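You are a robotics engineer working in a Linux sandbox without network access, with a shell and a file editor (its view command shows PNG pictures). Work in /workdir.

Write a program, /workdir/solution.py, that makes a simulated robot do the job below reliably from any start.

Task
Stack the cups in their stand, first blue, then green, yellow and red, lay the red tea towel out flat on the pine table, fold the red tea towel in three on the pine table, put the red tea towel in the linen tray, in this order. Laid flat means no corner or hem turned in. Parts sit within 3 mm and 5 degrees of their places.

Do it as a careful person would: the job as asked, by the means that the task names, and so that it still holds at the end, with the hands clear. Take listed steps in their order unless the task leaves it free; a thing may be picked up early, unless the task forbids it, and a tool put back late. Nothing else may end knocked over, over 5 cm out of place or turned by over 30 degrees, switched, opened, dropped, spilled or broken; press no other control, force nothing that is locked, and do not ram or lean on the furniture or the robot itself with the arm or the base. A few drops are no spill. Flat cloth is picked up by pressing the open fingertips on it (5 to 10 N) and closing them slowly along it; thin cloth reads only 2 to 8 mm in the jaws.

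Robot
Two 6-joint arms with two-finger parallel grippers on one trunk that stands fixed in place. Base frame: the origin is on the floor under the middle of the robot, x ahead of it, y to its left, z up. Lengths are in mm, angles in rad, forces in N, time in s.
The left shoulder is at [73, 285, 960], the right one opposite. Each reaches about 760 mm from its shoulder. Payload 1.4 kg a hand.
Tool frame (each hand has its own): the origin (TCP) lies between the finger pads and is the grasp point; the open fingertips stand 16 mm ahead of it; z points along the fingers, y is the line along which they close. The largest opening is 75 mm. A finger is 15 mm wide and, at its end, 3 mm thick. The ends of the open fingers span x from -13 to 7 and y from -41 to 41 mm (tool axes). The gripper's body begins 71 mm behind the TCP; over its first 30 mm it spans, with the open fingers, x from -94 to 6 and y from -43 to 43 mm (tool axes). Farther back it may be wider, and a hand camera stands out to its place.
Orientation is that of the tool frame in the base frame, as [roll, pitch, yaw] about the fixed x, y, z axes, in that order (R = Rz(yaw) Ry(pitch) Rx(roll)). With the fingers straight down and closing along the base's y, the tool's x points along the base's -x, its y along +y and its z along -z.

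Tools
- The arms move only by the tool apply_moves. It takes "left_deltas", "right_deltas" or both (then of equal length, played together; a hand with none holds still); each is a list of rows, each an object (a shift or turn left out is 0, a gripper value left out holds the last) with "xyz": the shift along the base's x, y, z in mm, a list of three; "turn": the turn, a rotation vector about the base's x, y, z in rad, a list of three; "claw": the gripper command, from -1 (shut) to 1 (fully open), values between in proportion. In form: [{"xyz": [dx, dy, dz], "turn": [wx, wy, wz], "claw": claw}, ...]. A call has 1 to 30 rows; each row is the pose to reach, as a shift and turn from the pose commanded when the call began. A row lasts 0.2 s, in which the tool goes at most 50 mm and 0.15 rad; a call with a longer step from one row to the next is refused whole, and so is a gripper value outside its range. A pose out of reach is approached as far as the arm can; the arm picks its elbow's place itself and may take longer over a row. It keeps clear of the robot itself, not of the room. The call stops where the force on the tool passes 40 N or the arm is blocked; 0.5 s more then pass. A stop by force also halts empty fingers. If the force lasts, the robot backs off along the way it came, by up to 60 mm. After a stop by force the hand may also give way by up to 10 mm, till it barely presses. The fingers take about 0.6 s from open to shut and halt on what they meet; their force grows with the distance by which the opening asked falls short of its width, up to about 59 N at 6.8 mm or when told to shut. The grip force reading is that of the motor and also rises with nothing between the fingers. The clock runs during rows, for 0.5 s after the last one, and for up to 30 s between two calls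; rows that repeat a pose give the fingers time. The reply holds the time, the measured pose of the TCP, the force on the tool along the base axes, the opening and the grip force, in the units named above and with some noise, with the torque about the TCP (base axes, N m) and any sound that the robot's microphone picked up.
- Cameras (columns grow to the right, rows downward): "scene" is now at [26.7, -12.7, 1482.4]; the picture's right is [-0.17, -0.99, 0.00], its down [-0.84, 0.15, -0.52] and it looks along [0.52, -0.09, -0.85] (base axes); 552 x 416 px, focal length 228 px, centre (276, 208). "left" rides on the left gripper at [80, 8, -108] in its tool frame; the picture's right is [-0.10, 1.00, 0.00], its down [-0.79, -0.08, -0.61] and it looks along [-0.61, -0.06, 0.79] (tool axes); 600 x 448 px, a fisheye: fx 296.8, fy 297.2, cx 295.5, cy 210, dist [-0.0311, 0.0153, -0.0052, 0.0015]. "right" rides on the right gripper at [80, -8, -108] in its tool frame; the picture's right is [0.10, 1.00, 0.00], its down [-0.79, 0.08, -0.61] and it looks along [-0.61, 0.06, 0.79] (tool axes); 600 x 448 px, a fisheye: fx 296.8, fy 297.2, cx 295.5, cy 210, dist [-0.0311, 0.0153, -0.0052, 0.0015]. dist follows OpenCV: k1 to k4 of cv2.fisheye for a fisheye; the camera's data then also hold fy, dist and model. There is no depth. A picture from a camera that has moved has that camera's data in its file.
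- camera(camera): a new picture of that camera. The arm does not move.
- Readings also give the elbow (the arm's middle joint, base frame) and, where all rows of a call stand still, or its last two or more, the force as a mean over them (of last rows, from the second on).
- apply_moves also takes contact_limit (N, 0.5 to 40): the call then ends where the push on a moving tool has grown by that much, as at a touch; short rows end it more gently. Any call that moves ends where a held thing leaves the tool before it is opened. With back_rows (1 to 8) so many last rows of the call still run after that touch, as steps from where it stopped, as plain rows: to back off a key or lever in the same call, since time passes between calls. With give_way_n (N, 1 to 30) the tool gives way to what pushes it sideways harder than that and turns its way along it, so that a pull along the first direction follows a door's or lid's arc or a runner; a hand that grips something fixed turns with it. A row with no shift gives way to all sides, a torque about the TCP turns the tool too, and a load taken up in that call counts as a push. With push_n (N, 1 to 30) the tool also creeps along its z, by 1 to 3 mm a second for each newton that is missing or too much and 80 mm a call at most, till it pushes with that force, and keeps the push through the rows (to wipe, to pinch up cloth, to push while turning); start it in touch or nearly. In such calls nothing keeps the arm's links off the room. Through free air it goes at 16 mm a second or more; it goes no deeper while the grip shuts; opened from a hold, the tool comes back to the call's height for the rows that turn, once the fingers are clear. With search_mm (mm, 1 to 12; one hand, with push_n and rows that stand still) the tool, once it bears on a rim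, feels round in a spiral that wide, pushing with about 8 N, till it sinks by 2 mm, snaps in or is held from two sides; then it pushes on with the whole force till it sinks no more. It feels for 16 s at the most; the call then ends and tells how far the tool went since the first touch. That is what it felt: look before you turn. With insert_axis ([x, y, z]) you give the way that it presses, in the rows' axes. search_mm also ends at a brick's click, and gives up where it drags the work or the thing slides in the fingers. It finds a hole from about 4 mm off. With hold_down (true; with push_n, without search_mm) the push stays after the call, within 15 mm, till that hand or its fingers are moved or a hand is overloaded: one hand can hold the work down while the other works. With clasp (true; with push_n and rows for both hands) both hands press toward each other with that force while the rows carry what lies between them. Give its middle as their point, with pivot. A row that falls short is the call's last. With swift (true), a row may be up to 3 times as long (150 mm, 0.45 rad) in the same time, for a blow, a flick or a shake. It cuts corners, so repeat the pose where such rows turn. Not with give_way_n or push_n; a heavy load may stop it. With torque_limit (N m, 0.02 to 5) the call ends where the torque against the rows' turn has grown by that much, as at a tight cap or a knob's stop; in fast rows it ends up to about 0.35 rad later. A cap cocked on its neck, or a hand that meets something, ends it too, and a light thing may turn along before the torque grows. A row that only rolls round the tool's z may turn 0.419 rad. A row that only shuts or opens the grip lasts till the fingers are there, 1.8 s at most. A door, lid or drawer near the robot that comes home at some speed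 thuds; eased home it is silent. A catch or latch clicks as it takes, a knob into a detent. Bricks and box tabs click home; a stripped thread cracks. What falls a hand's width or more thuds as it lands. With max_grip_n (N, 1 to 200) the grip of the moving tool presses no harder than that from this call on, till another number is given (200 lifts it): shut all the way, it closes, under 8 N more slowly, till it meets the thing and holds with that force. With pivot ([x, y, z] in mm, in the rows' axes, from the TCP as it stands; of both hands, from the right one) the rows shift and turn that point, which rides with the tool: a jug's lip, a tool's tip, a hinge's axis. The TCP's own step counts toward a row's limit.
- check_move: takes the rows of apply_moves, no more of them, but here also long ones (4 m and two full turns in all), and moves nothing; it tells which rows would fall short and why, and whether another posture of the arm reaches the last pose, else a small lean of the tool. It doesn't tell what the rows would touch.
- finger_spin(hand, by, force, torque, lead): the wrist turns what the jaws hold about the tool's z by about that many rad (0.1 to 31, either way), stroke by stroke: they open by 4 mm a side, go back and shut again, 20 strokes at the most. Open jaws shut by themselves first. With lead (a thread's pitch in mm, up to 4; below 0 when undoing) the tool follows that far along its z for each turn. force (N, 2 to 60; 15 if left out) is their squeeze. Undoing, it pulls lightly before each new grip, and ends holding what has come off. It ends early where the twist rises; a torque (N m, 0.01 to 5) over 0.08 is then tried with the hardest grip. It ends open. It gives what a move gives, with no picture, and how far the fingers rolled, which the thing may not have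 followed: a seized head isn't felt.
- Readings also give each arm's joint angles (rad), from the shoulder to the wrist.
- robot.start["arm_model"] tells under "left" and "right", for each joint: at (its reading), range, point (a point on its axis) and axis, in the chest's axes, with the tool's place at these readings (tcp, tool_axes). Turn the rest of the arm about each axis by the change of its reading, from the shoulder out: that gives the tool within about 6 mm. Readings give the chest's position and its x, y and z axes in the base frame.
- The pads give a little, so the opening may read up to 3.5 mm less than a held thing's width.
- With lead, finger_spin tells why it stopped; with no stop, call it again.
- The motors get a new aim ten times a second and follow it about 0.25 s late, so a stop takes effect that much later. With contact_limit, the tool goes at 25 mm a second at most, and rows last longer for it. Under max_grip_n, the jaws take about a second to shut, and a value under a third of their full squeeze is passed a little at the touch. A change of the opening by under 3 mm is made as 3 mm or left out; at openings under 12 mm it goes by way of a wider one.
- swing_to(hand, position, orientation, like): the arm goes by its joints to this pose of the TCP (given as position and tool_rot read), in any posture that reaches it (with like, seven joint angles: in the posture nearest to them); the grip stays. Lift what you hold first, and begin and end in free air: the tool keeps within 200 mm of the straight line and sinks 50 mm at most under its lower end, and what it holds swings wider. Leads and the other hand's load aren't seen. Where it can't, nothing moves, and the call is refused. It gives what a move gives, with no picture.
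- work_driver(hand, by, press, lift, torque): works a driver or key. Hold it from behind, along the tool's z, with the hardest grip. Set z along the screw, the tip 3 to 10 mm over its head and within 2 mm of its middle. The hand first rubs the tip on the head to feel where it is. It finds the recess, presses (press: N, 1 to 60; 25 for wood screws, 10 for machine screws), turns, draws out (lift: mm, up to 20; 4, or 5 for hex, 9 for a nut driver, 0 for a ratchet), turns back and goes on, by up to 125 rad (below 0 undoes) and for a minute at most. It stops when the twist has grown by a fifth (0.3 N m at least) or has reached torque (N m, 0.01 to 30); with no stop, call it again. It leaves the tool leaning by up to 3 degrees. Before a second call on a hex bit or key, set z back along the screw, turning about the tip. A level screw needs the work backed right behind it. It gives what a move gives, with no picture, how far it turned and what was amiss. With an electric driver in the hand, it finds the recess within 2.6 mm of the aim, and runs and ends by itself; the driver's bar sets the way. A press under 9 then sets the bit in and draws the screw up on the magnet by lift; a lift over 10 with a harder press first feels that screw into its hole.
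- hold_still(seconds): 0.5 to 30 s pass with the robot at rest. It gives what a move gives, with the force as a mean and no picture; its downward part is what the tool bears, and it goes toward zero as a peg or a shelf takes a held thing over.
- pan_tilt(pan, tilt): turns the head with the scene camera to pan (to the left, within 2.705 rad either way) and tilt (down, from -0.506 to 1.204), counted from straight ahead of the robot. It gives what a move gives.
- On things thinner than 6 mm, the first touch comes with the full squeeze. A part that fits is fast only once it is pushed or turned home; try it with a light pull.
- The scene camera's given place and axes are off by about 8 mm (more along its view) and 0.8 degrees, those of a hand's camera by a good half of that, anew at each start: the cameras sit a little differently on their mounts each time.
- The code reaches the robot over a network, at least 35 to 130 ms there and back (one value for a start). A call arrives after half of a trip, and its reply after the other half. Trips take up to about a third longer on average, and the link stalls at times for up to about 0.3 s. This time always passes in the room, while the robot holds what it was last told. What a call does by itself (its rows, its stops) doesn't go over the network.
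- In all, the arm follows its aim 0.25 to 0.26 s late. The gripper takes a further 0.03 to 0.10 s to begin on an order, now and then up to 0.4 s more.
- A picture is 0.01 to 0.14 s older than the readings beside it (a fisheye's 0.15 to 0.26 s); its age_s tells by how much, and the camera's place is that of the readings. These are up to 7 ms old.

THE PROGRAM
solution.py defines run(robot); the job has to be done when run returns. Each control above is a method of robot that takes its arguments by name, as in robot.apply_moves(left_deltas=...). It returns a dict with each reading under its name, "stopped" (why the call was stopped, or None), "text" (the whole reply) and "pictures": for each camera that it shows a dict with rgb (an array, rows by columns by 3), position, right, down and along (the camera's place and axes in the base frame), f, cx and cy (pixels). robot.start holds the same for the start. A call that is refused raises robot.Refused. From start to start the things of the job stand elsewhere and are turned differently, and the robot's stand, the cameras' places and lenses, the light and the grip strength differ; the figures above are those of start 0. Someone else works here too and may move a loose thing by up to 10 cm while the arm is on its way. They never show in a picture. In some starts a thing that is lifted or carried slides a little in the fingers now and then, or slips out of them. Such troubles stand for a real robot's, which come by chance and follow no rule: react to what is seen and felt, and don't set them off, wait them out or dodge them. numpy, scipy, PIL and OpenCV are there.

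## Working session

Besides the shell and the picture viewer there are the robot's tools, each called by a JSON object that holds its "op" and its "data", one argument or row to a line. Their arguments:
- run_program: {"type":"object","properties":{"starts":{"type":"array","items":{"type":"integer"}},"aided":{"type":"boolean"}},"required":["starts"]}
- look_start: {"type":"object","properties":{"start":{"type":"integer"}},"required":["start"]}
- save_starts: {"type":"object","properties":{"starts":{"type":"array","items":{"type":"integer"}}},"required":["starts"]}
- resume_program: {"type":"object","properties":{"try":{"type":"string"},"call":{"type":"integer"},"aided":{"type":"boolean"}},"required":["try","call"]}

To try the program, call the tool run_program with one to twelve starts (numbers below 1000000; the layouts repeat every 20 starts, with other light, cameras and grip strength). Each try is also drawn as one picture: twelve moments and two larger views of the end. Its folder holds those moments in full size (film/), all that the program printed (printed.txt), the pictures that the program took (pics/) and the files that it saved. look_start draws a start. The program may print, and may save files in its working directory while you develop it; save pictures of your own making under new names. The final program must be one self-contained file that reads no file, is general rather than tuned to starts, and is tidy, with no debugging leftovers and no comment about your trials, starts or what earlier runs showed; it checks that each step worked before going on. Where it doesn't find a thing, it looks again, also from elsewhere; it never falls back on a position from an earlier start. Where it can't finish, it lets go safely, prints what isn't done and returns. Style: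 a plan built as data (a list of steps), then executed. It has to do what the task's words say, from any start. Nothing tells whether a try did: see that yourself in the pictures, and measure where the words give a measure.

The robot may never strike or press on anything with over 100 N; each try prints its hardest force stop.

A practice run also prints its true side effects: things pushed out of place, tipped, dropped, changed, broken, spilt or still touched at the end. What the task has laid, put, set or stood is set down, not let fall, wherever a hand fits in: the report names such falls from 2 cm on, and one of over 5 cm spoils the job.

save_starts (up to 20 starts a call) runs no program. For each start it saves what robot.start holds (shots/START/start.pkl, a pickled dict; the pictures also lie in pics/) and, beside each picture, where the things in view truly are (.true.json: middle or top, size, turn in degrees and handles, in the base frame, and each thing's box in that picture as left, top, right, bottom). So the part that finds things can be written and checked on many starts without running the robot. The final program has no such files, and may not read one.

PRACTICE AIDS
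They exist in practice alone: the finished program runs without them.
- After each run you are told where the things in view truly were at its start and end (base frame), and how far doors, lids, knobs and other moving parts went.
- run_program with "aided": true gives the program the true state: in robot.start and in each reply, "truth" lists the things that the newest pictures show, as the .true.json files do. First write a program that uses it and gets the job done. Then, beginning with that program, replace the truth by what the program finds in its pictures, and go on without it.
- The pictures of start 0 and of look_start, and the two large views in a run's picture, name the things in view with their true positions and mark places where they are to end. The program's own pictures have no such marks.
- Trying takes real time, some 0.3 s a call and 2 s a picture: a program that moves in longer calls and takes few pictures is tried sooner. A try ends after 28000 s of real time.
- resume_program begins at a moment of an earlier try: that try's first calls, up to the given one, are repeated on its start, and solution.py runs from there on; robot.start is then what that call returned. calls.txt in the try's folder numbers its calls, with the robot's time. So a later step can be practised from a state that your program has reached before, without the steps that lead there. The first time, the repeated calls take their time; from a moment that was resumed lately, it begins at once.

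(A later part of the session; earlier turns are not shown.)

```bash
cd /workdir; cp -r src src_bak_041; wc -l src/*; cat src/h_cups.py
```

```text
   148 src/a_geometry.py
   176 src/b_view.py
   239 src/c_calibration.py
   534 src/d_things.py
   112 src/e_room.py
   173 src/f_motion.py
   173 src/g_worker.py
   442 src/h_cups.py
   243 src/i_pinching.py
    90 src/j_outline.py
   423 src/k_towel.py
    55 src/l_plan.py
  2808 total


# ---------------------------------------------------------------- stacking the cups

HANDLE_GRIP = np.array([45.0, 0.0, 29.0]), tool(np.pi, deg(55))
HANDLE_OPENING, RELEASE_OPENING, HANDLE_BACK, BODY_GRIP_HEIGHT = 36.0, 22.0, 26.0, 33.0
HANDLE_WIDTHS, BODY_WIDTHS = (2.5, 10.0), (47.0, 59.0)
CAMERA_PLACE, CAMERA_ALONG = np.array([80.0, 0.0, -108.0]), np.array([-0.61, 0.0, 0.79])
HOVER, CUP_GRIP_FORCE, SEATED_LEAN = STAND_HEIGHT + 12, 25.0, deg([-2.8, 0.0, 0.0])


def claw_for(opening):
    return min(opening / 37.5 - 1, 1.0)


def pose_on(body, grip):
    """World pose of a grip that is given in a body's axes."""
    return body.world(grip[0]), body.axes @ grip[1]


def grip_of(body, pose):
    return body.local(pose[0]), body.axes.T @ pose[1]


def body_in(pose, grip):
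    """Where a body is that a hand at this pose holds by this grip."""
    axes = pose[1] @ grip[1].T
    return Body(pose[0] - axes @ grip[0], axes)


def load_of(grip):
    return (CUP_HULL - grip[0]) @ grip[1]


class Stacker:
    """Puts cups into the stand. The wires leave room only for a cup held by its handle, so a cup
    whose handle is out of reach, or that stands in the hand's way, is first set down elsewhere."""

    def __init__(self, worker, shift_towel, hand="right"):
        self.worker, self.rig, self.shift_towel = worker, worker.rig, shift_towel
        self.hand, self.arm = hand, worker.arms[hand]
        self.held, self.failed = None, deque(maxlen=3)

    @property
    def room(self):
        return self.worker.room

    @property
    def next_seat(self):
        return seat_height(len(self.room.stacked))

    def way_in_free(self, gap, heights):
        poses = [pose_on(self.room.seat(gap, height), HANDLE_GRIP) for height in (self.next_seat - 4, HOVER + 10)]
        poses += [shifted(pose, HANDLE_BACK * self.room.seat(gap, 0).axes[:, 0]) for pose in poses]
        return all(self.worker.fits(self.hand, pose, heights, hand_points(HANDLE_OPENING), 2.0) for pose in poses)

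    def in_the_way(self, gap, colour):
        """The things that keep the hand from lowering this cup through a gap; None if it is out of reach."""
        loose, fixed = set(self.room.cups) - {colour} | {"towel"}, {"stand", colour}
        if not self.way_in_free(gap, self.room.heights(loose | fixed)):
            return None
        return [name for name in sorted(loose) if not self.way_in_free(gap, self.room.heights(loose - {name} | fixed, 12.0))]

    def choose_gap(self, colour):
        def cost(gap):
            blocking = self.in_the_way(gap, colour)
            if blocking is None:
                return np.inf
            handle = self.room.seat(gap, 0).axes[:, 0]
            turn = abs(wrap(bearing(-handle) - bearing(self.room.stand.position - SHOULDER[self.hand])))
            unlike = any(other != gap for other in self.room.stacked.values())
            return 2 * turn + 0.5 * len(blocking) + 2 * ("towel" in blocking) + 3 * unlike

        gap = min(range(4), key=cost)
        if cost(gap) == np.inf:
            raise Failure("the stand is out of reach")
        return gap

    def handle_free(self, cup, heights):
        """Whether the hand can come at the cup's handle and lift it."""
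        pose = pose_on(cup, HANDLE_GRIP)
        poses = pose, shifted(pose, HANDLE_BACK * cup.axes[:, 0]), shifted(pose, 130 * UP)
        return cup.tilt < deg(6) and all(
            self.worker.fits(self.hand, pose, heights, hand_points(HANDLE_OPENING), 5.0, 0.12) for pose in poses)

    def strain(self, pose):
        """How poor a pose is: for a twisted wrist, a stretched arm, or as the like of one that has failed."""
        q = self.arm.solve(pose)
        return 0.2 * np.abs(q[4:]).sum() + 2 * max(EASY_ELBOW - 0.15 - q[2], 0) + 3 * self.has_failed(pose)

    def has_failed(self, pose):
        return any(length(pose[0] - position) < 30 and length(turn_of(pose[1] @ axes.T)) < deg(28) for position, axes in self.failed)

    def body_grips(self, cup, heights):
        """Grips from above that keep the fingers off the handle and have room, the best first."""
        grips = []
        for turn, lean in product(deg([-40, -25, -10, 10, 25, 40, 130, 145, 160, 180, 200, 215, 230]), deg([0, 12, 24, 36, 45])):
            grip = BODY_GRIP_HEIGHT * UP, tool(turn, lean)
            if self.has_room(cup, grip, heights):
                grips.append((lean + self.strain(pose_on(cup, grip)), grip))
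        return [grip for _, grip in sorted(grips, key=lambda entry: entry[0])]

    def edge_risk(self, spots):
        """How much of the table is lacking for a cup to tumble on, should it slip while it is lifted there."""
        return np.maximum(self.room.table.outside(spots + 90 * unit(level(SHOULDER[self.hand] - spots))) + 120, 0)

    def free_spots(self, colour, gap, wary=False):
        """Where a cup can stand flat and clear of the hand's way to the stand; the near and safe spots first."""
        room, seat = self.room, self.room.seat(gap, 0)
        spots = room.table.grid(20.0, 45.0).reshape(-1, 3)
        around = room.heights({colour}, 52.0, wary)[room.cells(spots)]
        if room.board:
            spots[room.board.outside(spots) < -32, 2] = BOARD_TOP
        along, aside = seat.local(spots)[:, :2].T
        free = (around <= spots[:, 2]) & (length(spots - seat.position) > 130)
        free &= (along < 0) | (along > 290) | (np.abs(aside) > 95)
        spots = spots[free & (length(level(spots - SHOULDER[self.hand])) < 580)]
        return spots[np.argsort(length(spots - room.cups[colour].position) + 4 * self.edge_risk(spots))]

    def places(self, colour, gap, wary=False):
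        """Ways to stand a cup on the free spots with its handle in reach."""
        spots, heights = self.free_spots(colour, gap, wary), self.room.heights({colour}, 12.0, wary)
        for turns in ((0, 25, -25), (50, -50, 75, -75)):
            for spot, turn in product(spots, deg(turns)):
                place = replace(self.room.cups[colour], position=spot, axes=rot_z(bearing(SHOULDER[self.hand] - spot) + turn))
                if self.handle_free(place, heights):
                    yield place

    def has_room(self, cup, grip, heights):
        pose = pose_on(cup, grip)
        return self.arm.reaches(shifted(pose, 50 * UP), 0.06) and self.worker.fits(self.hand, pose, heights, hand_points(75.0))

    def plan_move(self, colour, gap):
        """A grip on the cup's body and a place to stand it, or None."""
        cup, heights = self.room.cups[colour], self.room.heights({colour}, 12.0)
        if cup.toppled:
            return self.plan_righting(colour, gap, heights)
        grips = self.body_grips(cup, heights) or self.body_grips(cup, self.room.heights({colour}, 4.0))
        return first((grip, place) for place in (self.places(colour, gap) if grips else ())
                     for grip in grips if self.has_room(place, grip, heights))

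    def plan_righting(self, colour, gap, heights):
        """A grip across a toppled cup, and a place where the hand, leaning the other way, leaves it
        with its mouth about a quarter turn higher; if need be, first one where it only lies better."""
        close, spots = self.room.heights({colour}, 4.0), self.free_spots(colour, gap)[:60:4]

        def moves(cup, swings):
            yaws = [bearing(cup.axes[:, 2])] if cup.lying else cup.yaw + deg([125, -125, 0, 40, -40])
            for swing, yaw, way, lean in product(deg(swings), yaws, (1, -1), deg([45, 35, 25, 15, 5, -10, -25, -40, -52])):
                axes = tool(yaw + (way < 0) * np.pi, -way * lean)
                grip = grip_of(cup, (cup.world(CUP_MIDDLE) - 5 * axes[:, 2], axes))
                possible = swing - lean < deg(60) and self.has_room(cup, grip, close) and not self.has_failed(pose_on(cup, grip))
                for spot, turn in product(spots if possible else (), deg([0, 45, -45, 90, -90])):
                    axes = tool(bearing(spot - SHOULDER[self.hand]) + turn, way * (swing - lean)) @ grip[1].T
                    place = Cup(spot - level(axes @ CUP_MIDDLE) - (CUP_BODY @ axes[2]).min() * UP, axes)
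                    if self.has_room(place, grip, heights):
                        yield grip, place

        cup = self.room.cups[colour]
        return (first(moves(cup, [90])) or first(move for move in moves(cup, [0]) if first(moves(move[1], [90])))
                or first(moves(cup, [78, 66])))

    def see_cup(self, colour, doubt, from_above=False):
        """Measures a cup anew with the hand's camera; from above, its handle too."""
        view, old = self.rig.look(self.hand), self.room.cups[colour]
        fit = fit_cup(old, colour, view, doubt, 0.1) if doubt else fit_side(old, colour, view)
        cup = Cup(fit.position, fit.axes, fit.match, old.votes)
        cup = cup.voted(handle_scores(fit, view)) if from_above else cup
        trace("see", colour, view, old, cup, cup.sure)
        if cup.match < (0.55 if doubt else 0.35):
            raise Slip("the %s cup is not where it was" % colour)
        self.room.cups[colour] = cup if cup.tilt > deg(5) else upright(cup)
        return self.room.cups[colour]

    def look_over(self, colour):
        """Looks down on a cup from several sides, till it is clear where its handle points."""
        cup, heights = self.room.cups[colour], self.room.heights((), 16.0)
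        for turn in bearing(cup.position - SHOULDER[self.hand]) + deg([0, 55, -55]):
            poses = sorted(((cup.position + 110 * UP, tool(turn, lean)) for lean in deg([0, 12, 24, 36])),
                           key=lambda pose: np.arccos(-pose[1][2, 2]) + self.strain(pose))
            pose = not cup.sure and first(pose for pose in poses if self.worker.fits(self.hand, pose, heights, hand_points(75.0)))
            if pose:
                self.worker.travel(self.hand, pose, 1.0)
                cup = self.see_cup(colour, 24.0, True)

    def shut(self, colour, grip, widths):
        """Shuts the fingers on a cup and makes sure that they hold it."""
        opening = self.worker.grip(self.hand, -1.0, CUP_GRIP_FORCE)
        trace("shut", opening, grip[0])
        if not widths[0] < opening < widths[1]:
            raise Slip("the fingers missed the %s cup" % colour)
        self.held = colour, grip, widths

    def let_go(self):
        """Opens the hand and takes it up; a leaning hand first backs off."""
        self.held = None
        self.worker.grip(self.hand, max(self.arm.claw, claw_for(self.arm.opening + 30)))
        pose = self.arm.pose
        if pose[1][2, 2] > -np.cos(deg(48)):
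            pose = shifted(pose, -HANDLE_BACK * unit(level(pose[1][:, 2])))
        self.rig.move(self.hand, pose, shifted(pose, 55 * UP), step=14.0)

    def set_down(self, place, hover):
        """Carries the held cup low to a place, and stands it there."""
        colour, grip, _ = self.held
        pose = pose_on(place, grip)
        self.worker.travel(self.hand, shifted(pose, hover * UP), without={colour}, load=load_of(grip), wary=hover > 30)
        self.room.cups[colour] = place
        self.rig.move(self.hand, shifted(pose, -3 * UP), step=7.0, free=False)
        trace("down", self.arm.opening, self.arm.pose[0] - pose[0])
        self.let_go()

    def clear(self):
        """Stands a cup that is still held on a free spot, and takes the hand away."""
        if self.held and self.held[2][0] < self.arm.opening < self.held[2][1]:
            colour, _, widths = self.held
            gap = min(range(4), key=lambda gap: self.room.seat(gap, 0).axes[0, 0])
            place = widths == HANDLE_WIDTHS and first(self.places(colour, gap, wary=True))
            try:
                self.set_down(place or self.room.cups[colour], 45.0)
            except Slip:
                self.let_go()
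        elif self.arm.claw < 0:
            self.let_go()
        self.worker.park()

    def move_cup(self, colour, grip, place):
        planned = self.room.cups[colour]
        self.failed.append(pose_on(planned, grip))
        self.worker.travel(self.hand, shifted(pose_on(planned, grip), 55 * UP), 1.0)
        cup = self.see_cup(colour, 20.0, True)
        if length(turn_of(cup.axes @ planned.axes.T)) > deg(15):
            return
        pose = pose_on(cup, grip)
        if not self.rig.move(self.hand, shifted(pose, 40 * UP), pose, step=14.0):
            raise Slip("the hand was stopped over the %s cup" % colour)
        self.rig.settle(self.hand, 2.5, 1)
        self.shut(colour, grip_of(cup, self.arm.pose), BODY_WIDTHS)
        self.failed.clear()
        self.set_down(replace(place, votes=cup.votes), 22.0)
        if cup.toppled:
            self.worker.search()
        else:
            self.see_cup(colour, 20.0, True)

    def take_handle(self, colour):
        """Pinches the cup's handle and lifts it."""
        def before(cup):
            return shifted(pose_on(upright(cup), HANDLE_GRIP), HANDLE_BACK * heading(cup.yaw))

        self.worker.travel(self.hand, shifted(before(self.room.cups[colour]), 115 * UP), 1.0)
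        pose = before(self.see_cup(colour, 20.0))
        self.rig.move(self.hand, shifted(pose, 80 * UP), pose, step=20.0, claw=claw_for(HANDLE_OPENING))
        cup = upright(self.see_cup(colour, 0.0))
        self.rig.move(self.hand, pose_on(cup, HANDLE_GRIP), step=8.0)
        self.rig.settle(self.hand, 2.0, 2)
        self.shut(colour, (cup.local(self.arm.pose[0]) * [1, 0, 1], HANDLE_GRIP[1]), HANDLE_WIDTHS)
        self.rig.move(self.hand, shifted(self.arm.pose, 30 * UP), step=10.0)

    def see_held(self, view):
        """The held cup as the picture shows it, for it may have slid or tipped in the fingers."""
        colour, (point, axes), _ = self.held
        fits = []
        for pitch in deg([0, 9, -9, 20, -20]):
            guess = body_in(view.tool, (point, rot([0, pitch, 0]) @ axes))
            fits.append(fit_body(guess, np.r_[2.5, 1.5, 2.0, 0.03, 0.05, 1e-4], [view], cup_marks(colour), (6.0, 3.0, 1.5), point))
            if fits[-1].match > 0.85:
                break
        cup = max(fits, key=lambda fit: fit.match)
        tipped = length(turn_of(grip_of(cup, view.tool)[1] @ axes.T))
        trace("held", cup.match, grip_of(cup, view.tool)[0], np.degrees(turn_of(grip_of(cup, view.tool)[1] @ axes.T)), len(fits))
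        if cup.match < 0.5 or tipped > deg(8):
            raise Slip("the %s cup has slipped in the fingers" % colour)
        return cup

    def see_stand(self, view, held, gap, doubt, sharp):
        """Measures the stand by its wires and the top cup's mouth. The picture tells less about its
        distance, the more cups are in it; sharp tells that another camera will measure that."""
        pile, seat = list(self.room.pile().items()), self.room.seat(gap, 0)
        view.clear = clear_of(view, [held.world(CUP_BODY)])
        clear = clear_of(view, [cup.world(CUP_MOUTH) for _, cup in pile[-1:]])
        shifts = box(np.arange(-doubt, doubt + 0.1, 1.5), np.arange(-doubt, doubt + 0.1, 0.5), [0])
        stand = fit_wires(seat, shifts, deg(np.arange(-6, 6.1, 1.5))[:, None] * UP, lambda stands: wire_scores(view, stands, clear))
        (depth, aside, _), turn = seat.local(stand.position), wrap(stand.yaw - seat.yaw)
        trace("both", "", view, held, held, self.room.stand, stand, seat.local(stand.position), np.degrees(turn))
        if stand.match < 0.17 or abs(aside) > 7:
            raise Slip("the stand is not where it was")
        for colour, cup in pile[-1:]:
            top = fit_cup(cup, colour, view, 10.0, 0.03)
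            mouth = seat.local(top.world(CUP_HEIGHT * UP))[1]
            trace("mouth", top.match, mouth)
            if top.match > 0.4 and abs(mouth - aside) < 4:
                aside = mouth + np.clip(aside - mouth, -2, 2) / 2
            elif shows_cup([view], colour, cup.position, 0.3) is False:
                raise Slip("the stand is not where it was")
            depth, turn = depth / 2 if abs(depth) > 5 or not sharp else 0.0, 0.0
        self.shift_stand(gap, [depth, aside, 0], turn)

    def shift_stand(self, gap, shift, turn):
        self.room.stand = Body(self.room.seat(gap, 0).world(shift), rot_z(self.room.stand.yaw + turn))

    def lookout(self, gap):
        """A pose from which the other hand's camera sees the pile's sides between the wires,
        as near and as square to the gap as it can; or None."""
        room, hand = self.room, OTHER[self.hand]
        seat, heights, low = room.seat(gap, self.next_seat - 20), room.heights((), 16.0), room.heights({"stand"}, 4.0)
        busy = self.worker.body_points(self.hand, self.arm.solve(pose_on(room.seat(gap, HOVER), HANDLE_GRIP)), hand_points(20.0))
        sights = sorted((distance / np.sin(turn) ** 2 + height / 2, distance, seat.yaw + np.pi - turn, height)
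                        for distance, turn, height in product(range(260, 660, 30), deg([114, 66, 125, 55, 45, 35]), (160, 220, 280)))
        for (_, distance, way, height), lean, toe in product(sights, deg([35, 50, 62]), deg([22, -22])):
            axes, camera = tool(way + toe, lean), at_height(seat.position - distance * heading(way), TABLE_Z + height)
            pose = camera - axes @ CAMERA_PLACE, axes
            if (unit(seat.position - camera) @ axes @ CAMERA_ALONG > np.cos(deg(37))
                    and room.clearance(low, np.linspace(camera, seat.position + 25 * UP, 40)) > 0
                    and self.worker.fits(hand, pose, heights, hand_points(20.0), 10.0)
                    and cdist(carried(pose, hand_points(20.0)[::4]), busy[::4]).min() > 70):
                return pose
        return None

    def over(self, gap, grip, height, back=0.0):
        """The hand's pose with the cup at a height on the stand's axis, or drawn back from there."""
        seat = self.room.seat(gap, height)
        return shifted(pose_on(seat, grip), back * seat.axes[:, 0])

    def centre(self, gap, sharp):
        """Brings the held cup right over the stand; returns the grip in which it really lies."""
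        for doubt in (9.0, 6.0, 3.0):
            view = self.rig.look(self.hand)
            held = self.see_held(view)
            self.see_stand(view, held, gap, doubt, sharp)
            grip = grip_of(held, view.tool)
            self.rig.move(self.hand, self.over(gap, grip, HOVER), step=8.0)
            if length(self.room.seat(gap, 0).local(held.position)[:2]) < 3.5:
                break
        return grip

    def sink(self, gap, grip, height):
        """Comes down on a height between the wires, again and again till friction leaves the cup on the axis."""
        for rise in (25, 14, 14, 14):
            moved = self.rig.move(self.hand, self.over(gap, grip, height + rise), self.over(gap, grip, height), step=7.0)
            miss = self.room.seat(gap, height).local(body_in(self.arm.pose, grip).position)
            trace("lower", height, miss, self.arm.force)
            if not moved or length(miss) > 7.5 or self.arm.opening < HANDLE_WIDTHS[0]:
                self.rig.move(self.hand, self.over(gap, grip, HOVER + 10), step=9.0, free=False)
                raise Slip("the cup does not go into the stand")
            if length(miss[:2]) < 0.9:
                return

    def align(self, gap, grip):
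        """Corrects the stand's distance by what the other hand's camera shows; returns how far off it was."""
        view, cups = self.rig.look(OTHER[self.hand]), {**self.room.pile(), self.held[0]: body_in(self.arm.pose, grip)}
        view.clear = clear_of(view, [carried(self.arm.pose, part) for part in gripper_parts(self.arm.opening)[:5]])
        shift, turn = stand_from_side(view, self.room.seat(gap, 0), cups) or (0.0, 0.0)
        trust = 0.9 if abs(shift) > 2.5 or not self.room.stacked else 0.55
        self.shift_stand(gap, [trust * np.clip(shift, -6, 6), 0, 0], np.clip(turn, -0.06, 0.06) / 2)
        return abs(shift)

    def release(self, gap, grip):
        """Lets the cup down on its seat, and looks whether it sits level there."""
        colour, seat = self.held[0], self.next_seat
        self.rig.move(self.hand, self.over(gap, grip, seat + 3), step=4.0, free=False)
        trace("lower", seat + 3, self.room.seat(gap, seat + 3).local(body_in(self.arm.pose, grip).position), self.arm.force)
        self.held = None
        self.worker.grip(self.hand, claw_for(RELEASE_OPENING))
        self.rig.move(self.hand, self.over(gap, grip, seat + 3, HANDLE_BACK), self.over(gap, grip, seat + 60, HANDLE_BACK + 20), step=12.0)
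        view = self.rig.look(self.hand)
        lean, clearness = mouth_lean(self.room.seat(gap, seat), view)
        trace("LEAN", colour, np.degrees(lean), clearness)
        if clearness < 0.6:
            raise Slip("the %s cup is not seen on its seat" % colour)
        return length(lean - SEATED_LEAN) < deg(3.2)

    def insert(self, gap):
        """Lowers the held cup between the wires on to its seat. One that perches is taken up again."""
        (colour, grip, _), seat = self.held, self.next_seat
        self.worker.travel(self.hand, self.over(gap, grip, HOVER + 10), without={colour}, load=load_of(grip))
        lookout = self.lookout(gap)
        trace("LOOKOUT", lookout and lookout[0])
        if lookout:
            self.worker.travel(OTHER[self.hand], lookout, -0.9)
        for tries_left in range(3, -1, -1):
            grip = self.centre(gap, bool(lookout))
            self.sink(gap, grip, seat + 16)
            for _ in range(3 if lookout else 0):
                off = self.align(gap, grip)
                self.sink(gap, grip, seat + 16)
                if off < 1.8:
                    break
            if self.release(gap, grip) or not tries_left:
                break
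            self.rig.move(self.hand, self.over(gap, grip, seat + 5, HANDLE_BACK), self.over(gap, grip, seat + 5), step=9.0)
            self.shut(colour, (grip[0], HANDLE_GRIP[1]), HANDLE_WIDTHS)
            self.rig.move(self.hand, self.over(gap, grip, HOVER + 10), step=9.0, free=False)
        self.rig.move(self.hand, self.over(gap, grip, HOVER + 10, HANDLE_BACK + 20), step=20.0, claw=1.0)
        self.room.stacked[colour] = gap
        del self.room.cups[colour]

    def advance(self, colour):
        """Does the next thing that brings this cup into the stand."""
        gap = self.choose_gap(colour)
        blocking = self.in_the_way(gap, colour)
        name = "towel" if "towel" in blocking else (blocking + [colour])[0]
        trace("ADVANCE", colour, gap, blocking)
        if name != "towel":
            self.look_over(name)
        cup, move = self.room.cups[colour], name != "towel" and self.plan_move(name, gap)
        safer = move and self.edge_risk(move[1].position) < self.edge_risk(cup.position) - 40
        if name == colour and not safer and self.handle_free(cup, self.room.heights({colour})):
            self.take_handle(colour)
            self.insert(gap)
        elif move:
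            self.move_cup(name, *move)
        else:
            self.make_room(name, gap)

    def make_room(self, name, gap):
        """Moves a cup that stands close to the named thing or, without one, the towel."""
        cups = self.room.cups
        for colour in cups if name in cups else ():
            if colour != name and length(cups[colour].position - cups[name].position) < 110:
                self.look_over(colour)
                move = self.plan_move(colour, gap)
                if move and length(move[1].position - cups[name].position) > 110:
                    return self.move_cup(colour, *move)
        self.worker.park()
        return self.shift_towel()

    def stack(self, colour):
        for _ in range(14):
            self.worker.park()
            if colour not in self.room.stacked and not self.worker.all_in_place():
                self.worker.search()
            try:
                if colour not in self.room.stacked:
                    self.advance(colour)
            except Slip as slip:
                trace("SLIP", slip)
                self.clear()
                self.worker.search()
            if colour in self.room.stacked:
                return
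        raise Failure("the %s cup could not be stacked" % colour)
```

```bash
cd /workdir; cat src/f_motion.py src/g_worker.py
```

```text
# ---------------------------------------------------------------- motion

ROW_SHIFT, ROW_TURN, CALL_ROWS = 48.0, 0.145, 30


def reading(reply, hand):
    return (np.array(reply[hand + "_position"], float),
            Rotation.from_euler("xyz", reply[hand + "_tool_rot"]).as_matrix())


class Arm:
    """One arm's state. Joint angles are as read; poses are in the world."""

    def __init__(self, hand, reply, calibration):
        self.hand, self.calibration = hand, calibration
        self.aim = reading(reply, hand)
        self.lag = {1: JOINT_FRICTION.copy(), -1: -JOINT_FRICTION}
        self.claw = 1.0
        self.yaw = inverse(hand, *self.aim)[0]
        self.read(reply)
        self.goal = self.q

    def drag(self, motor, play):
        """The arm follows the shoulder's upright joint only once the play in it is used up."""
        self.yaw = np.clip(self.yaw, motor - play, motor + play)

    def read(self, reply):
        self.reading = reading(reply, self.hand)
        self.q = inverse(self.hand, *self.reading)
        self.drag(self.q[0], SHOULDER_PLAY)
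        self.q[0] = self.yaw
        self.opening = float(reply[self.hand + "_opening"])
        self.force = np.array(reply[self.hand + "_contact_force"], float)

    def pose_at(self, q):
        return self.calibration.pose(self.hand, q)

    @property
    def pose(self):
        return self.pose_at(self.q)

    def solve(self, pose):
        return self.calibration.readings(self.hand, pose)

    def reaches(self, pose, margin=0.03):
        return joint_margin(self.solve(pose)) > margin

    def line(self, poses, step):
        """Joint angles along straight lines through the poses, from where the arm was last sent."""
        track, last = [], self.pose_at(self.goal)
        for pose in poses:
            count = max(length(pose[0] - last[0]) / step, length(turn_of(pose[1] @ last[1].T)) * 250 / step)
            track += [self.solve(between(last, pose, t)) for t in np.linspace(0, 1, int(count) + 2)[1:]]
            last = pose
        return track

    def aims(self, track):
        """Joint aims that make the joints follow the track in spite of their friction."""
        aims, at, way = [], self.q.copy(), np.zeros(6)
        lead = inverse(self.hand, *self.aim) - self.q
        for q in track:
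            moves = np.abs(q - at) > 0.0006
            way = np.where(moves, np.sign(q - at), way)
            at = np.where(moves, q, at)
            lead = np.where(way > 0, self.lag[1], np.where(way < 0, self.lag[-1], lead))
            aims.append(np.clip(at + lead, JOINT_LOW - [0, 0, 0.1, 0, 0, 0] + 0.004, JOINT_HIGH - 0.004))
        return aims, way

    def learn(self, way):
        """Updates each joint's lag from where it came to rest."""
        lag = inverse(self.hand, *self.aim) - self.q
        for sign in (1, -1):
            change = np.where(way == sign, np.clip(lag - self.lag[sign], -0.015, 0.015), 0)
            self.lag[sign] = np.clip(self.lag[sign] + change, -0.06, 0.06)
            self.lag[-sign] = self.lag[-sign] + 0.5 * change
        middle = (self.lag[1] + self.lag[-1]) / 2
        half = np.clip((self.lag[1] - self.lag[-1]) / 2, 0.4 * JOINT_FRICTION, 2.2 * JOINT_FRICTION)
        self.lag = {1: middle + half, -1: middle - half}


class Rig:
    """The robot: moves in world poses and takes calibrated pictures."""

    def __init__(self, robot):
        self.robot = robot
        self.calibration = Calibration()
        self.arms = {hand: Arm(hand, robot.start, self.calibration) for hand in HANDS}
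        self.stopped = None

    def read(self, reply):
        for arm in self.arms.values():
            arm.read(reply)
        self.stopped = reply["stopped"]

    def look(self, name):
        picture = self.robot.camera(camera=name)["pictures"][name]
        return self.calibration.finish(View(name, picture, self.arms.get(name)))

    def send(self, aims, claws=None, **options):
        """Plays lists of joint aims, one list for each hand that moves. False if it was cut short."""
        count = max(map(len, aims.values()))
        poses = {h: [self.arms[h].aim] + [forward(h, a[min(i, len(a) - 1)]) for i in range(count)]
                 for h, a in aims.items()}
        rows = []
        for i in range(count):
            parts = max(max(length(p[i + 1][0] - p[i][0]) / ROW_SHIFT,
                            length(turn_of(p[i + 1][1] @ p[i][1].T)) / ROW_TURN) for p in poses.values())
            for share in np.linspace(0, 1, int(parts) + 2)[1:]:
                rows.append({h: (between(p[i], p[i + 1], share),
                                 claws[h][min(i, len(claws[h]) - 1)] if claws and h in claws else None)
                             for h, p in poses.items()})
        for first in range(0, len(rows), CALL_ROWS):
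            if not self.call(rows[first:first + CALL_ROWS], options):
                return False
        return True

    def call(self, rows, options):
        deltas = {}
        for hand in rows[0]:
            for row in rows:
                self.arms[hand].drag(inverse(hand, *row[hand][0])[0], JOINT_FRICTION[0])
            position, axes = self.arms[hand].aim
            deltas[hand + "_deltas"] = [
                {"xyz": (pose[0] - position).tolist(), "turn": turn_of(pose[1] @ axes.T).tolist(),
                 **({} if claw is None else {"claw": float(claw)})} for pose, claw in (row[hand] for row in rows)]
        self.read(self.robot.apply_moves(**deltas, **options))
        short = False
        for hand, (pose, claw) in rows[-1].items():
            arm = self.arms[hand]
            arm.aim, arm.claw = pose, arm.claw if claw is None else claw
            short = short or np.abs(inverse(hand, *pose) - arm.q).max() > 0.2
        if self.stopped or short:
            for hand in rows[0]:
                self.resume(self.arms[hand])
        return not (self.stopped or short)

    def resume(self, arm):
        """After a stop the robot's own aim is unknown: a swing to where the arm is sets it anew."""
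        position, axes = arm.reading
        arm.aim, arm.goal = (position, axes), arm.q
        stopped = self.stopped
        try:
            self.read(self.robot.swing_to(hand=arm.hand, position=position.tolist(),
                                          orientation=Rotation.from_matrix(axes).as_euler("xyz").tolist()))
        except self.robot.Refused:
            pass
        self.stopped = stopped

    def follow(self, tracks, claws=None, free=True):
        """Moves along joint tracks; free tells that nothing but friction holds the hands back."""
        planned = {hand: self.arms[hand].aims(track + track[-1:]) for hand, track in tracks.items()}
        for hand, track in tracks.items():
            self.arms[hand].goal = track[-1]
        done = self.send({hand: aims for hand, (aims, _) in planned.items()}, claws)
        if done and free:
            for hand, (_, way) in planned.items():
                self.arms[hand].learn(way)
        return done

    def move(self, hand, *poses, step=28.0, claw=None, free=True):
        """Straight lines through the poses, step mm a row."""
        return self.follow({hand: self.arms[hand].line(poses, step)}, None if claw is None else {hand: [claw]}, free)

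    def settle(self, hand, tolerance=1.2, tries=3):
        """Corrects what friction left between the arm and its goal."""
        arm = self.arms[hand]
        for _ in range(tries):
            (position, axes), (goal, goal_axes) = arm.pose, arm.pose_at(arm.goal)
            if length(position - goal) < tolerance and length(turn_of(axes @ goal_axes.T)) < 0.008 * tolerance:
                return
            self.follow({hand: [arm.goal]})


# ---------------------------------------------------------------- looking round and getting about

SURVEY = (((300, -330, 1000), 0, 15), ((340, -290, 875), 0, 25), ((330, -300, 1120), 0, 40), ((470, -300, 990), 0, 48),
          ((390, -260, 975), 55, 20), ((370, -380, 975), -50, 15), ((300, -170, 975), 20, 0), ((255, -290, 975), 0, 0))
OUTLOOKS = ((0, 0, 0), (10, 60, 35), (-30, -50, 60))
PARK = ((250, -450, 980), -35, 12)
LIMB = 42.0 * np.array([[0, 0, -1], [0.8, 0, -0.6], [-0.8, 0, -0.6], [0, 0.8, -0.6], [0, -0.8, -0.6]])


def sided(hand, position, yaw, lean):
    """A pose given for the right hand, in degrees, or its mirror image for the left."""
    side = 1 if hand == "right" else -1
    return np.array(position, float) * [1, side, 1], tool(side * deg(yaw), deg(lean))


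def shifted(pose, shift):
    return pose[0] + shift, pose[1]


def within_reach(arm, pose):
    """Joint angles for a pose; one that is too far off is drawn in towards the shoulder."""
    q, inward = arm.solve(pose), unit(level(SHOULDER[arm.hand] - pose[0]))
    if q[2] < JOINT_LOW[2] + 0.04:
        far, near = 0.0, 256.0
        while near - far > 1:
            middle = (far + near) / 2
            far, near = (middle, near) if arm.solve(shifted(pose, middle * inward))[2] < JOINT_LOW[2] + 0.04 else (far, middle)
        q = arm.solve(shifted(pose, near * inward))
    return np.clip(q, JOINT_LOW + 0.04, JOINT_HIGH - 0.04)


def joint_line(hand, start, end):
    way = length(forward(hand, end)[0] - forward(hand, start)[0])
    return list(np.linspace(start, end, int(max(np.abs(end - start).max() / 0.11, way / 36)) + 2)[1:])


class Worker:
    """Keeps track of the room and takes the hands through it."""

    def __init__(self, robot):
        self.rig = Rig(robot)
        self.arms = self.rig.arms
        self.room = None

    def tour(self, poses, outlook):
        """Pictures of both hands' cameras from poses that lie above everything on the table,
        moved by the outlook, and last one of the scene camera with the hands parked."""
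        views = []
        for pose in [(np.add(position, outlook), yaw, lean) for position, yaw, lean in poses] + [PARK]:
            goals = {hand: within_reach(arm, sided(hand, *pose)) for hand, arm in self.arms.items()}
            self.rig.follow({hand: joint_line(hand, self.arms[hand].goal, q) for hand, q in goals.items()})
            views += [self.rig.look(hand) for hand in HANDS]
        return views + [self.rig.look("scene")]

    def calibrate(self):
        """Finds the table, corrects arms and cameras against it, and takes stock of what is on it."""
        self.rig.read(self.rig.robot.pan_tilt(pan=0.0, tilt=1.02))
        for outlook in OUTLOOKS:
            views = self.tour(SURVEY, outlook)
            table = best_rectangle(views[-1], views[-1].features(), np.array([510.0, 0.0]), (420, 720), TABLE_HALF,
                                   TABLE_Z, deg(np.arange(-8, 8.1, 1)))
            agree = self.rig.calibration.solve(views, table)
            trace("AGREE", *agree.values())
            if min(agree.values()) > 0.2:
                break
        else:
            raise Failure("the cameras do not agree on the table")
        self.room = Room(table)
        if self.take_stock(views):
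            self.search(OUTLOOKS[::-1])

    def take_stock(self, views):
        """Finds all things in the views of a tour; returns the names of those that are not seen."""
        room, table = self.room, self.room.table
        room.board = find_board(views[-1], table) or room.board
        tray = first(find_tray(view, table, 0.7 if view.fisheye else 0.4) for view in views[::-1])
        room.tray = tray or room.tray
        cups = {colour: find_cup(colour, views, table) for colour in CUP_CHROMA if colour not in room.stacked}
        hidden = [cup.world(CUP_BODY) for cup in cups.values() if cup]
        stand = first(find_stand(views, table, hidden, list(CUP_CHROMA)[:len(room.stacked) + more]) for more in (0, 1))
        if stand:
            room.move_stand(stand)
            for colour in list(cups)[:1]:
                if shows_cup(views, colour, room.seat(0, seat_height(len(room.stacked))).position):
                    room.stacked[colour] = min(range(4), key=lambda gap: room.seat(gap, 0).axes[0, 0])
                    del cups[colour]
        room.cups = {colour: cup for colour, cup in cups.items() if cup}
        room.find_heap(views)
        for colour, cup in room.cups.items(): trace("found", colour, cup, cup.sure)
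        trace("STOCK", room.stand, list(room.stacked))
        things = {"tray": tray, "stand": stand, **{colour + " cup": cup for colour, cup in cups.items()}}
        return [name for name, thing in things.items() if thing is None]

    def search(self, outlooks=OUTLOOKS):
        """Finds all things anew, looking from other places too where one of them is not seen."""
        for outlook in outlooks:
            self.park()
            missing = self.take_stock(self.tour(SURVEY[3:], outlook))
            if not missing:
                return
        raise Failure("not to be seen: " + ", ".join(missing))

    def stand_moves(self, view):
        """None if the scene camera shows the stand in its place, else the spots where it may be now."""
        room = self.room
        spots = stand_spots([view], room.table, list(room.stacked))
        trace("standspots", np.array([spot - room.stand.position for spot in spots]))
        away = unit(level(room.stand.position - view.position))
        shifts = [level(spot - room.stand.position) for spot in spots]
        return None if any(length(shift - 0.45 * (shift @ away) * away) < 17 for shift in shifts) else spots

    def all_in_place(self):
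        """Whether the scene camera shows the loose cups, the heap and the stand where they are thought to be."""
        room, view = self.room, self.rig.look("scene")
        room.board = find_board(view, room.table) or room.board
        heap = room.grid[room.heap > 0] + room.heap[room.heap > 0][:, None] / 2 * UP
        return (all([shows_cup([view], colour, upright(cup).position, 0.42) for colour, cup in room.cups.items()])
                and view.look(cloth_mask(view), heap).sum() > 0.7 * len(heap) and self.stand_moves(view) is None)

    def follow_stock(self, view):
        """Follows, with the scene camera, the tray, the board and the pile of cups."""
        room = self.room
        room.tray = find_tray(view, room.table, 0.85) or room.tray
        room.board = find_board(view, room.table) or room.board
        spots = self.stand_moves(view)
        if room.stacked and spots:
            room.move_stand(replace(room.stand, position=spots[0]))

    def body_points(self, hand, q, points):
        """World points of the hand, of what it holds (points, in tool axes) and of the forearm."""
        elbow, wrist, centre = chain(hand, q)[0][2:5] + self.rig.calibration.shift[hand]
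        arm = np.vstack([np.linspace(centre, wrist, 4), np.linspace(wrist, elbow, 10)])
        return np.vstack([carried(self.arms[hand].pose_at(q), points), (arm[:, None] + LIMB).reshape(-1, 3)])

    def fits(self, hand, pose, heights, points, gap=4.0, margin=0.07):
        """Whether the hand reaches a pose and has room there."""
        q = self.arms[hand].solve(pose)
        return joint_margin(q) > margin and self.room.clearance(heights, self.body_points(hand, q, points)) > gap

    def route(self, hand, pose, without=(), load=None, wary=True):
        """Joint track that rises, crosses as low as is clear, and comes down on the pose."""
        arm = self.arms[hand]
        heights, points = self.room.heights(without, 16.0, wary), hand_points(75.0)
        points = points if load is None else np.vstack([points, load])
        ends = arm.pose_at(arm.goal), pose
        for top in np.arange(min(end[0][2] for end in ends), 1150, 12.0):
            lifts = [[within_reach(arm, (at_height(position, z), axes))
                      for z in np.linspace(position[2], max(position[2], top), int(max(top - position[2], 0) / 24) + 2)]
                     for position, axes in ends]
            across = [lifts[0][-1]] + joint_line(hand, lifts[0][-1], lifts[1][-1])
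            fine = np.linspace(across[0], across[-1], 3 * len(across))
            if all(self.room.clearance(heights, self.body_points(hand, q, points)) > 12 for q in fine):
                return lifts[0][1:] + across + lifts[1][::-1]
        raise Failure("no free way for the %s hand" % hand)

    def travel(self, hand, pose, claw=None, **options):
        track = self.route(hand, pose, **options)
        if not self.rig.follow({hand: track + track[-1:]}, None if claw is None else {hand: [claw]}):
            raise Slip("the %s hand was stopped on its way" % hand)

    def park(self, hands=HANDS):
        """Takes the open hands out of the scene camera's view of the table."""
        for _ in range(3):
            away = [hand for hand in hands if length(self.arms[hand].pose[0] - sided(hand, *PARK)[0]) > 30]
            if away:
                self.rig.follow({hand: self.route(hand, sided(hand, *PARK)) for hand in away}, {hand: [1.0] for hand in away})

    def grip(self, hand, claw, force=200.0):
        """Works the fingers with the arm at rest; returns the opening."""
        self.rig.call([{hand: (self.arms[hand].aim, claw)}] * 3, {"max_grip_n": force})
        return self.arms[hand].opening
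```

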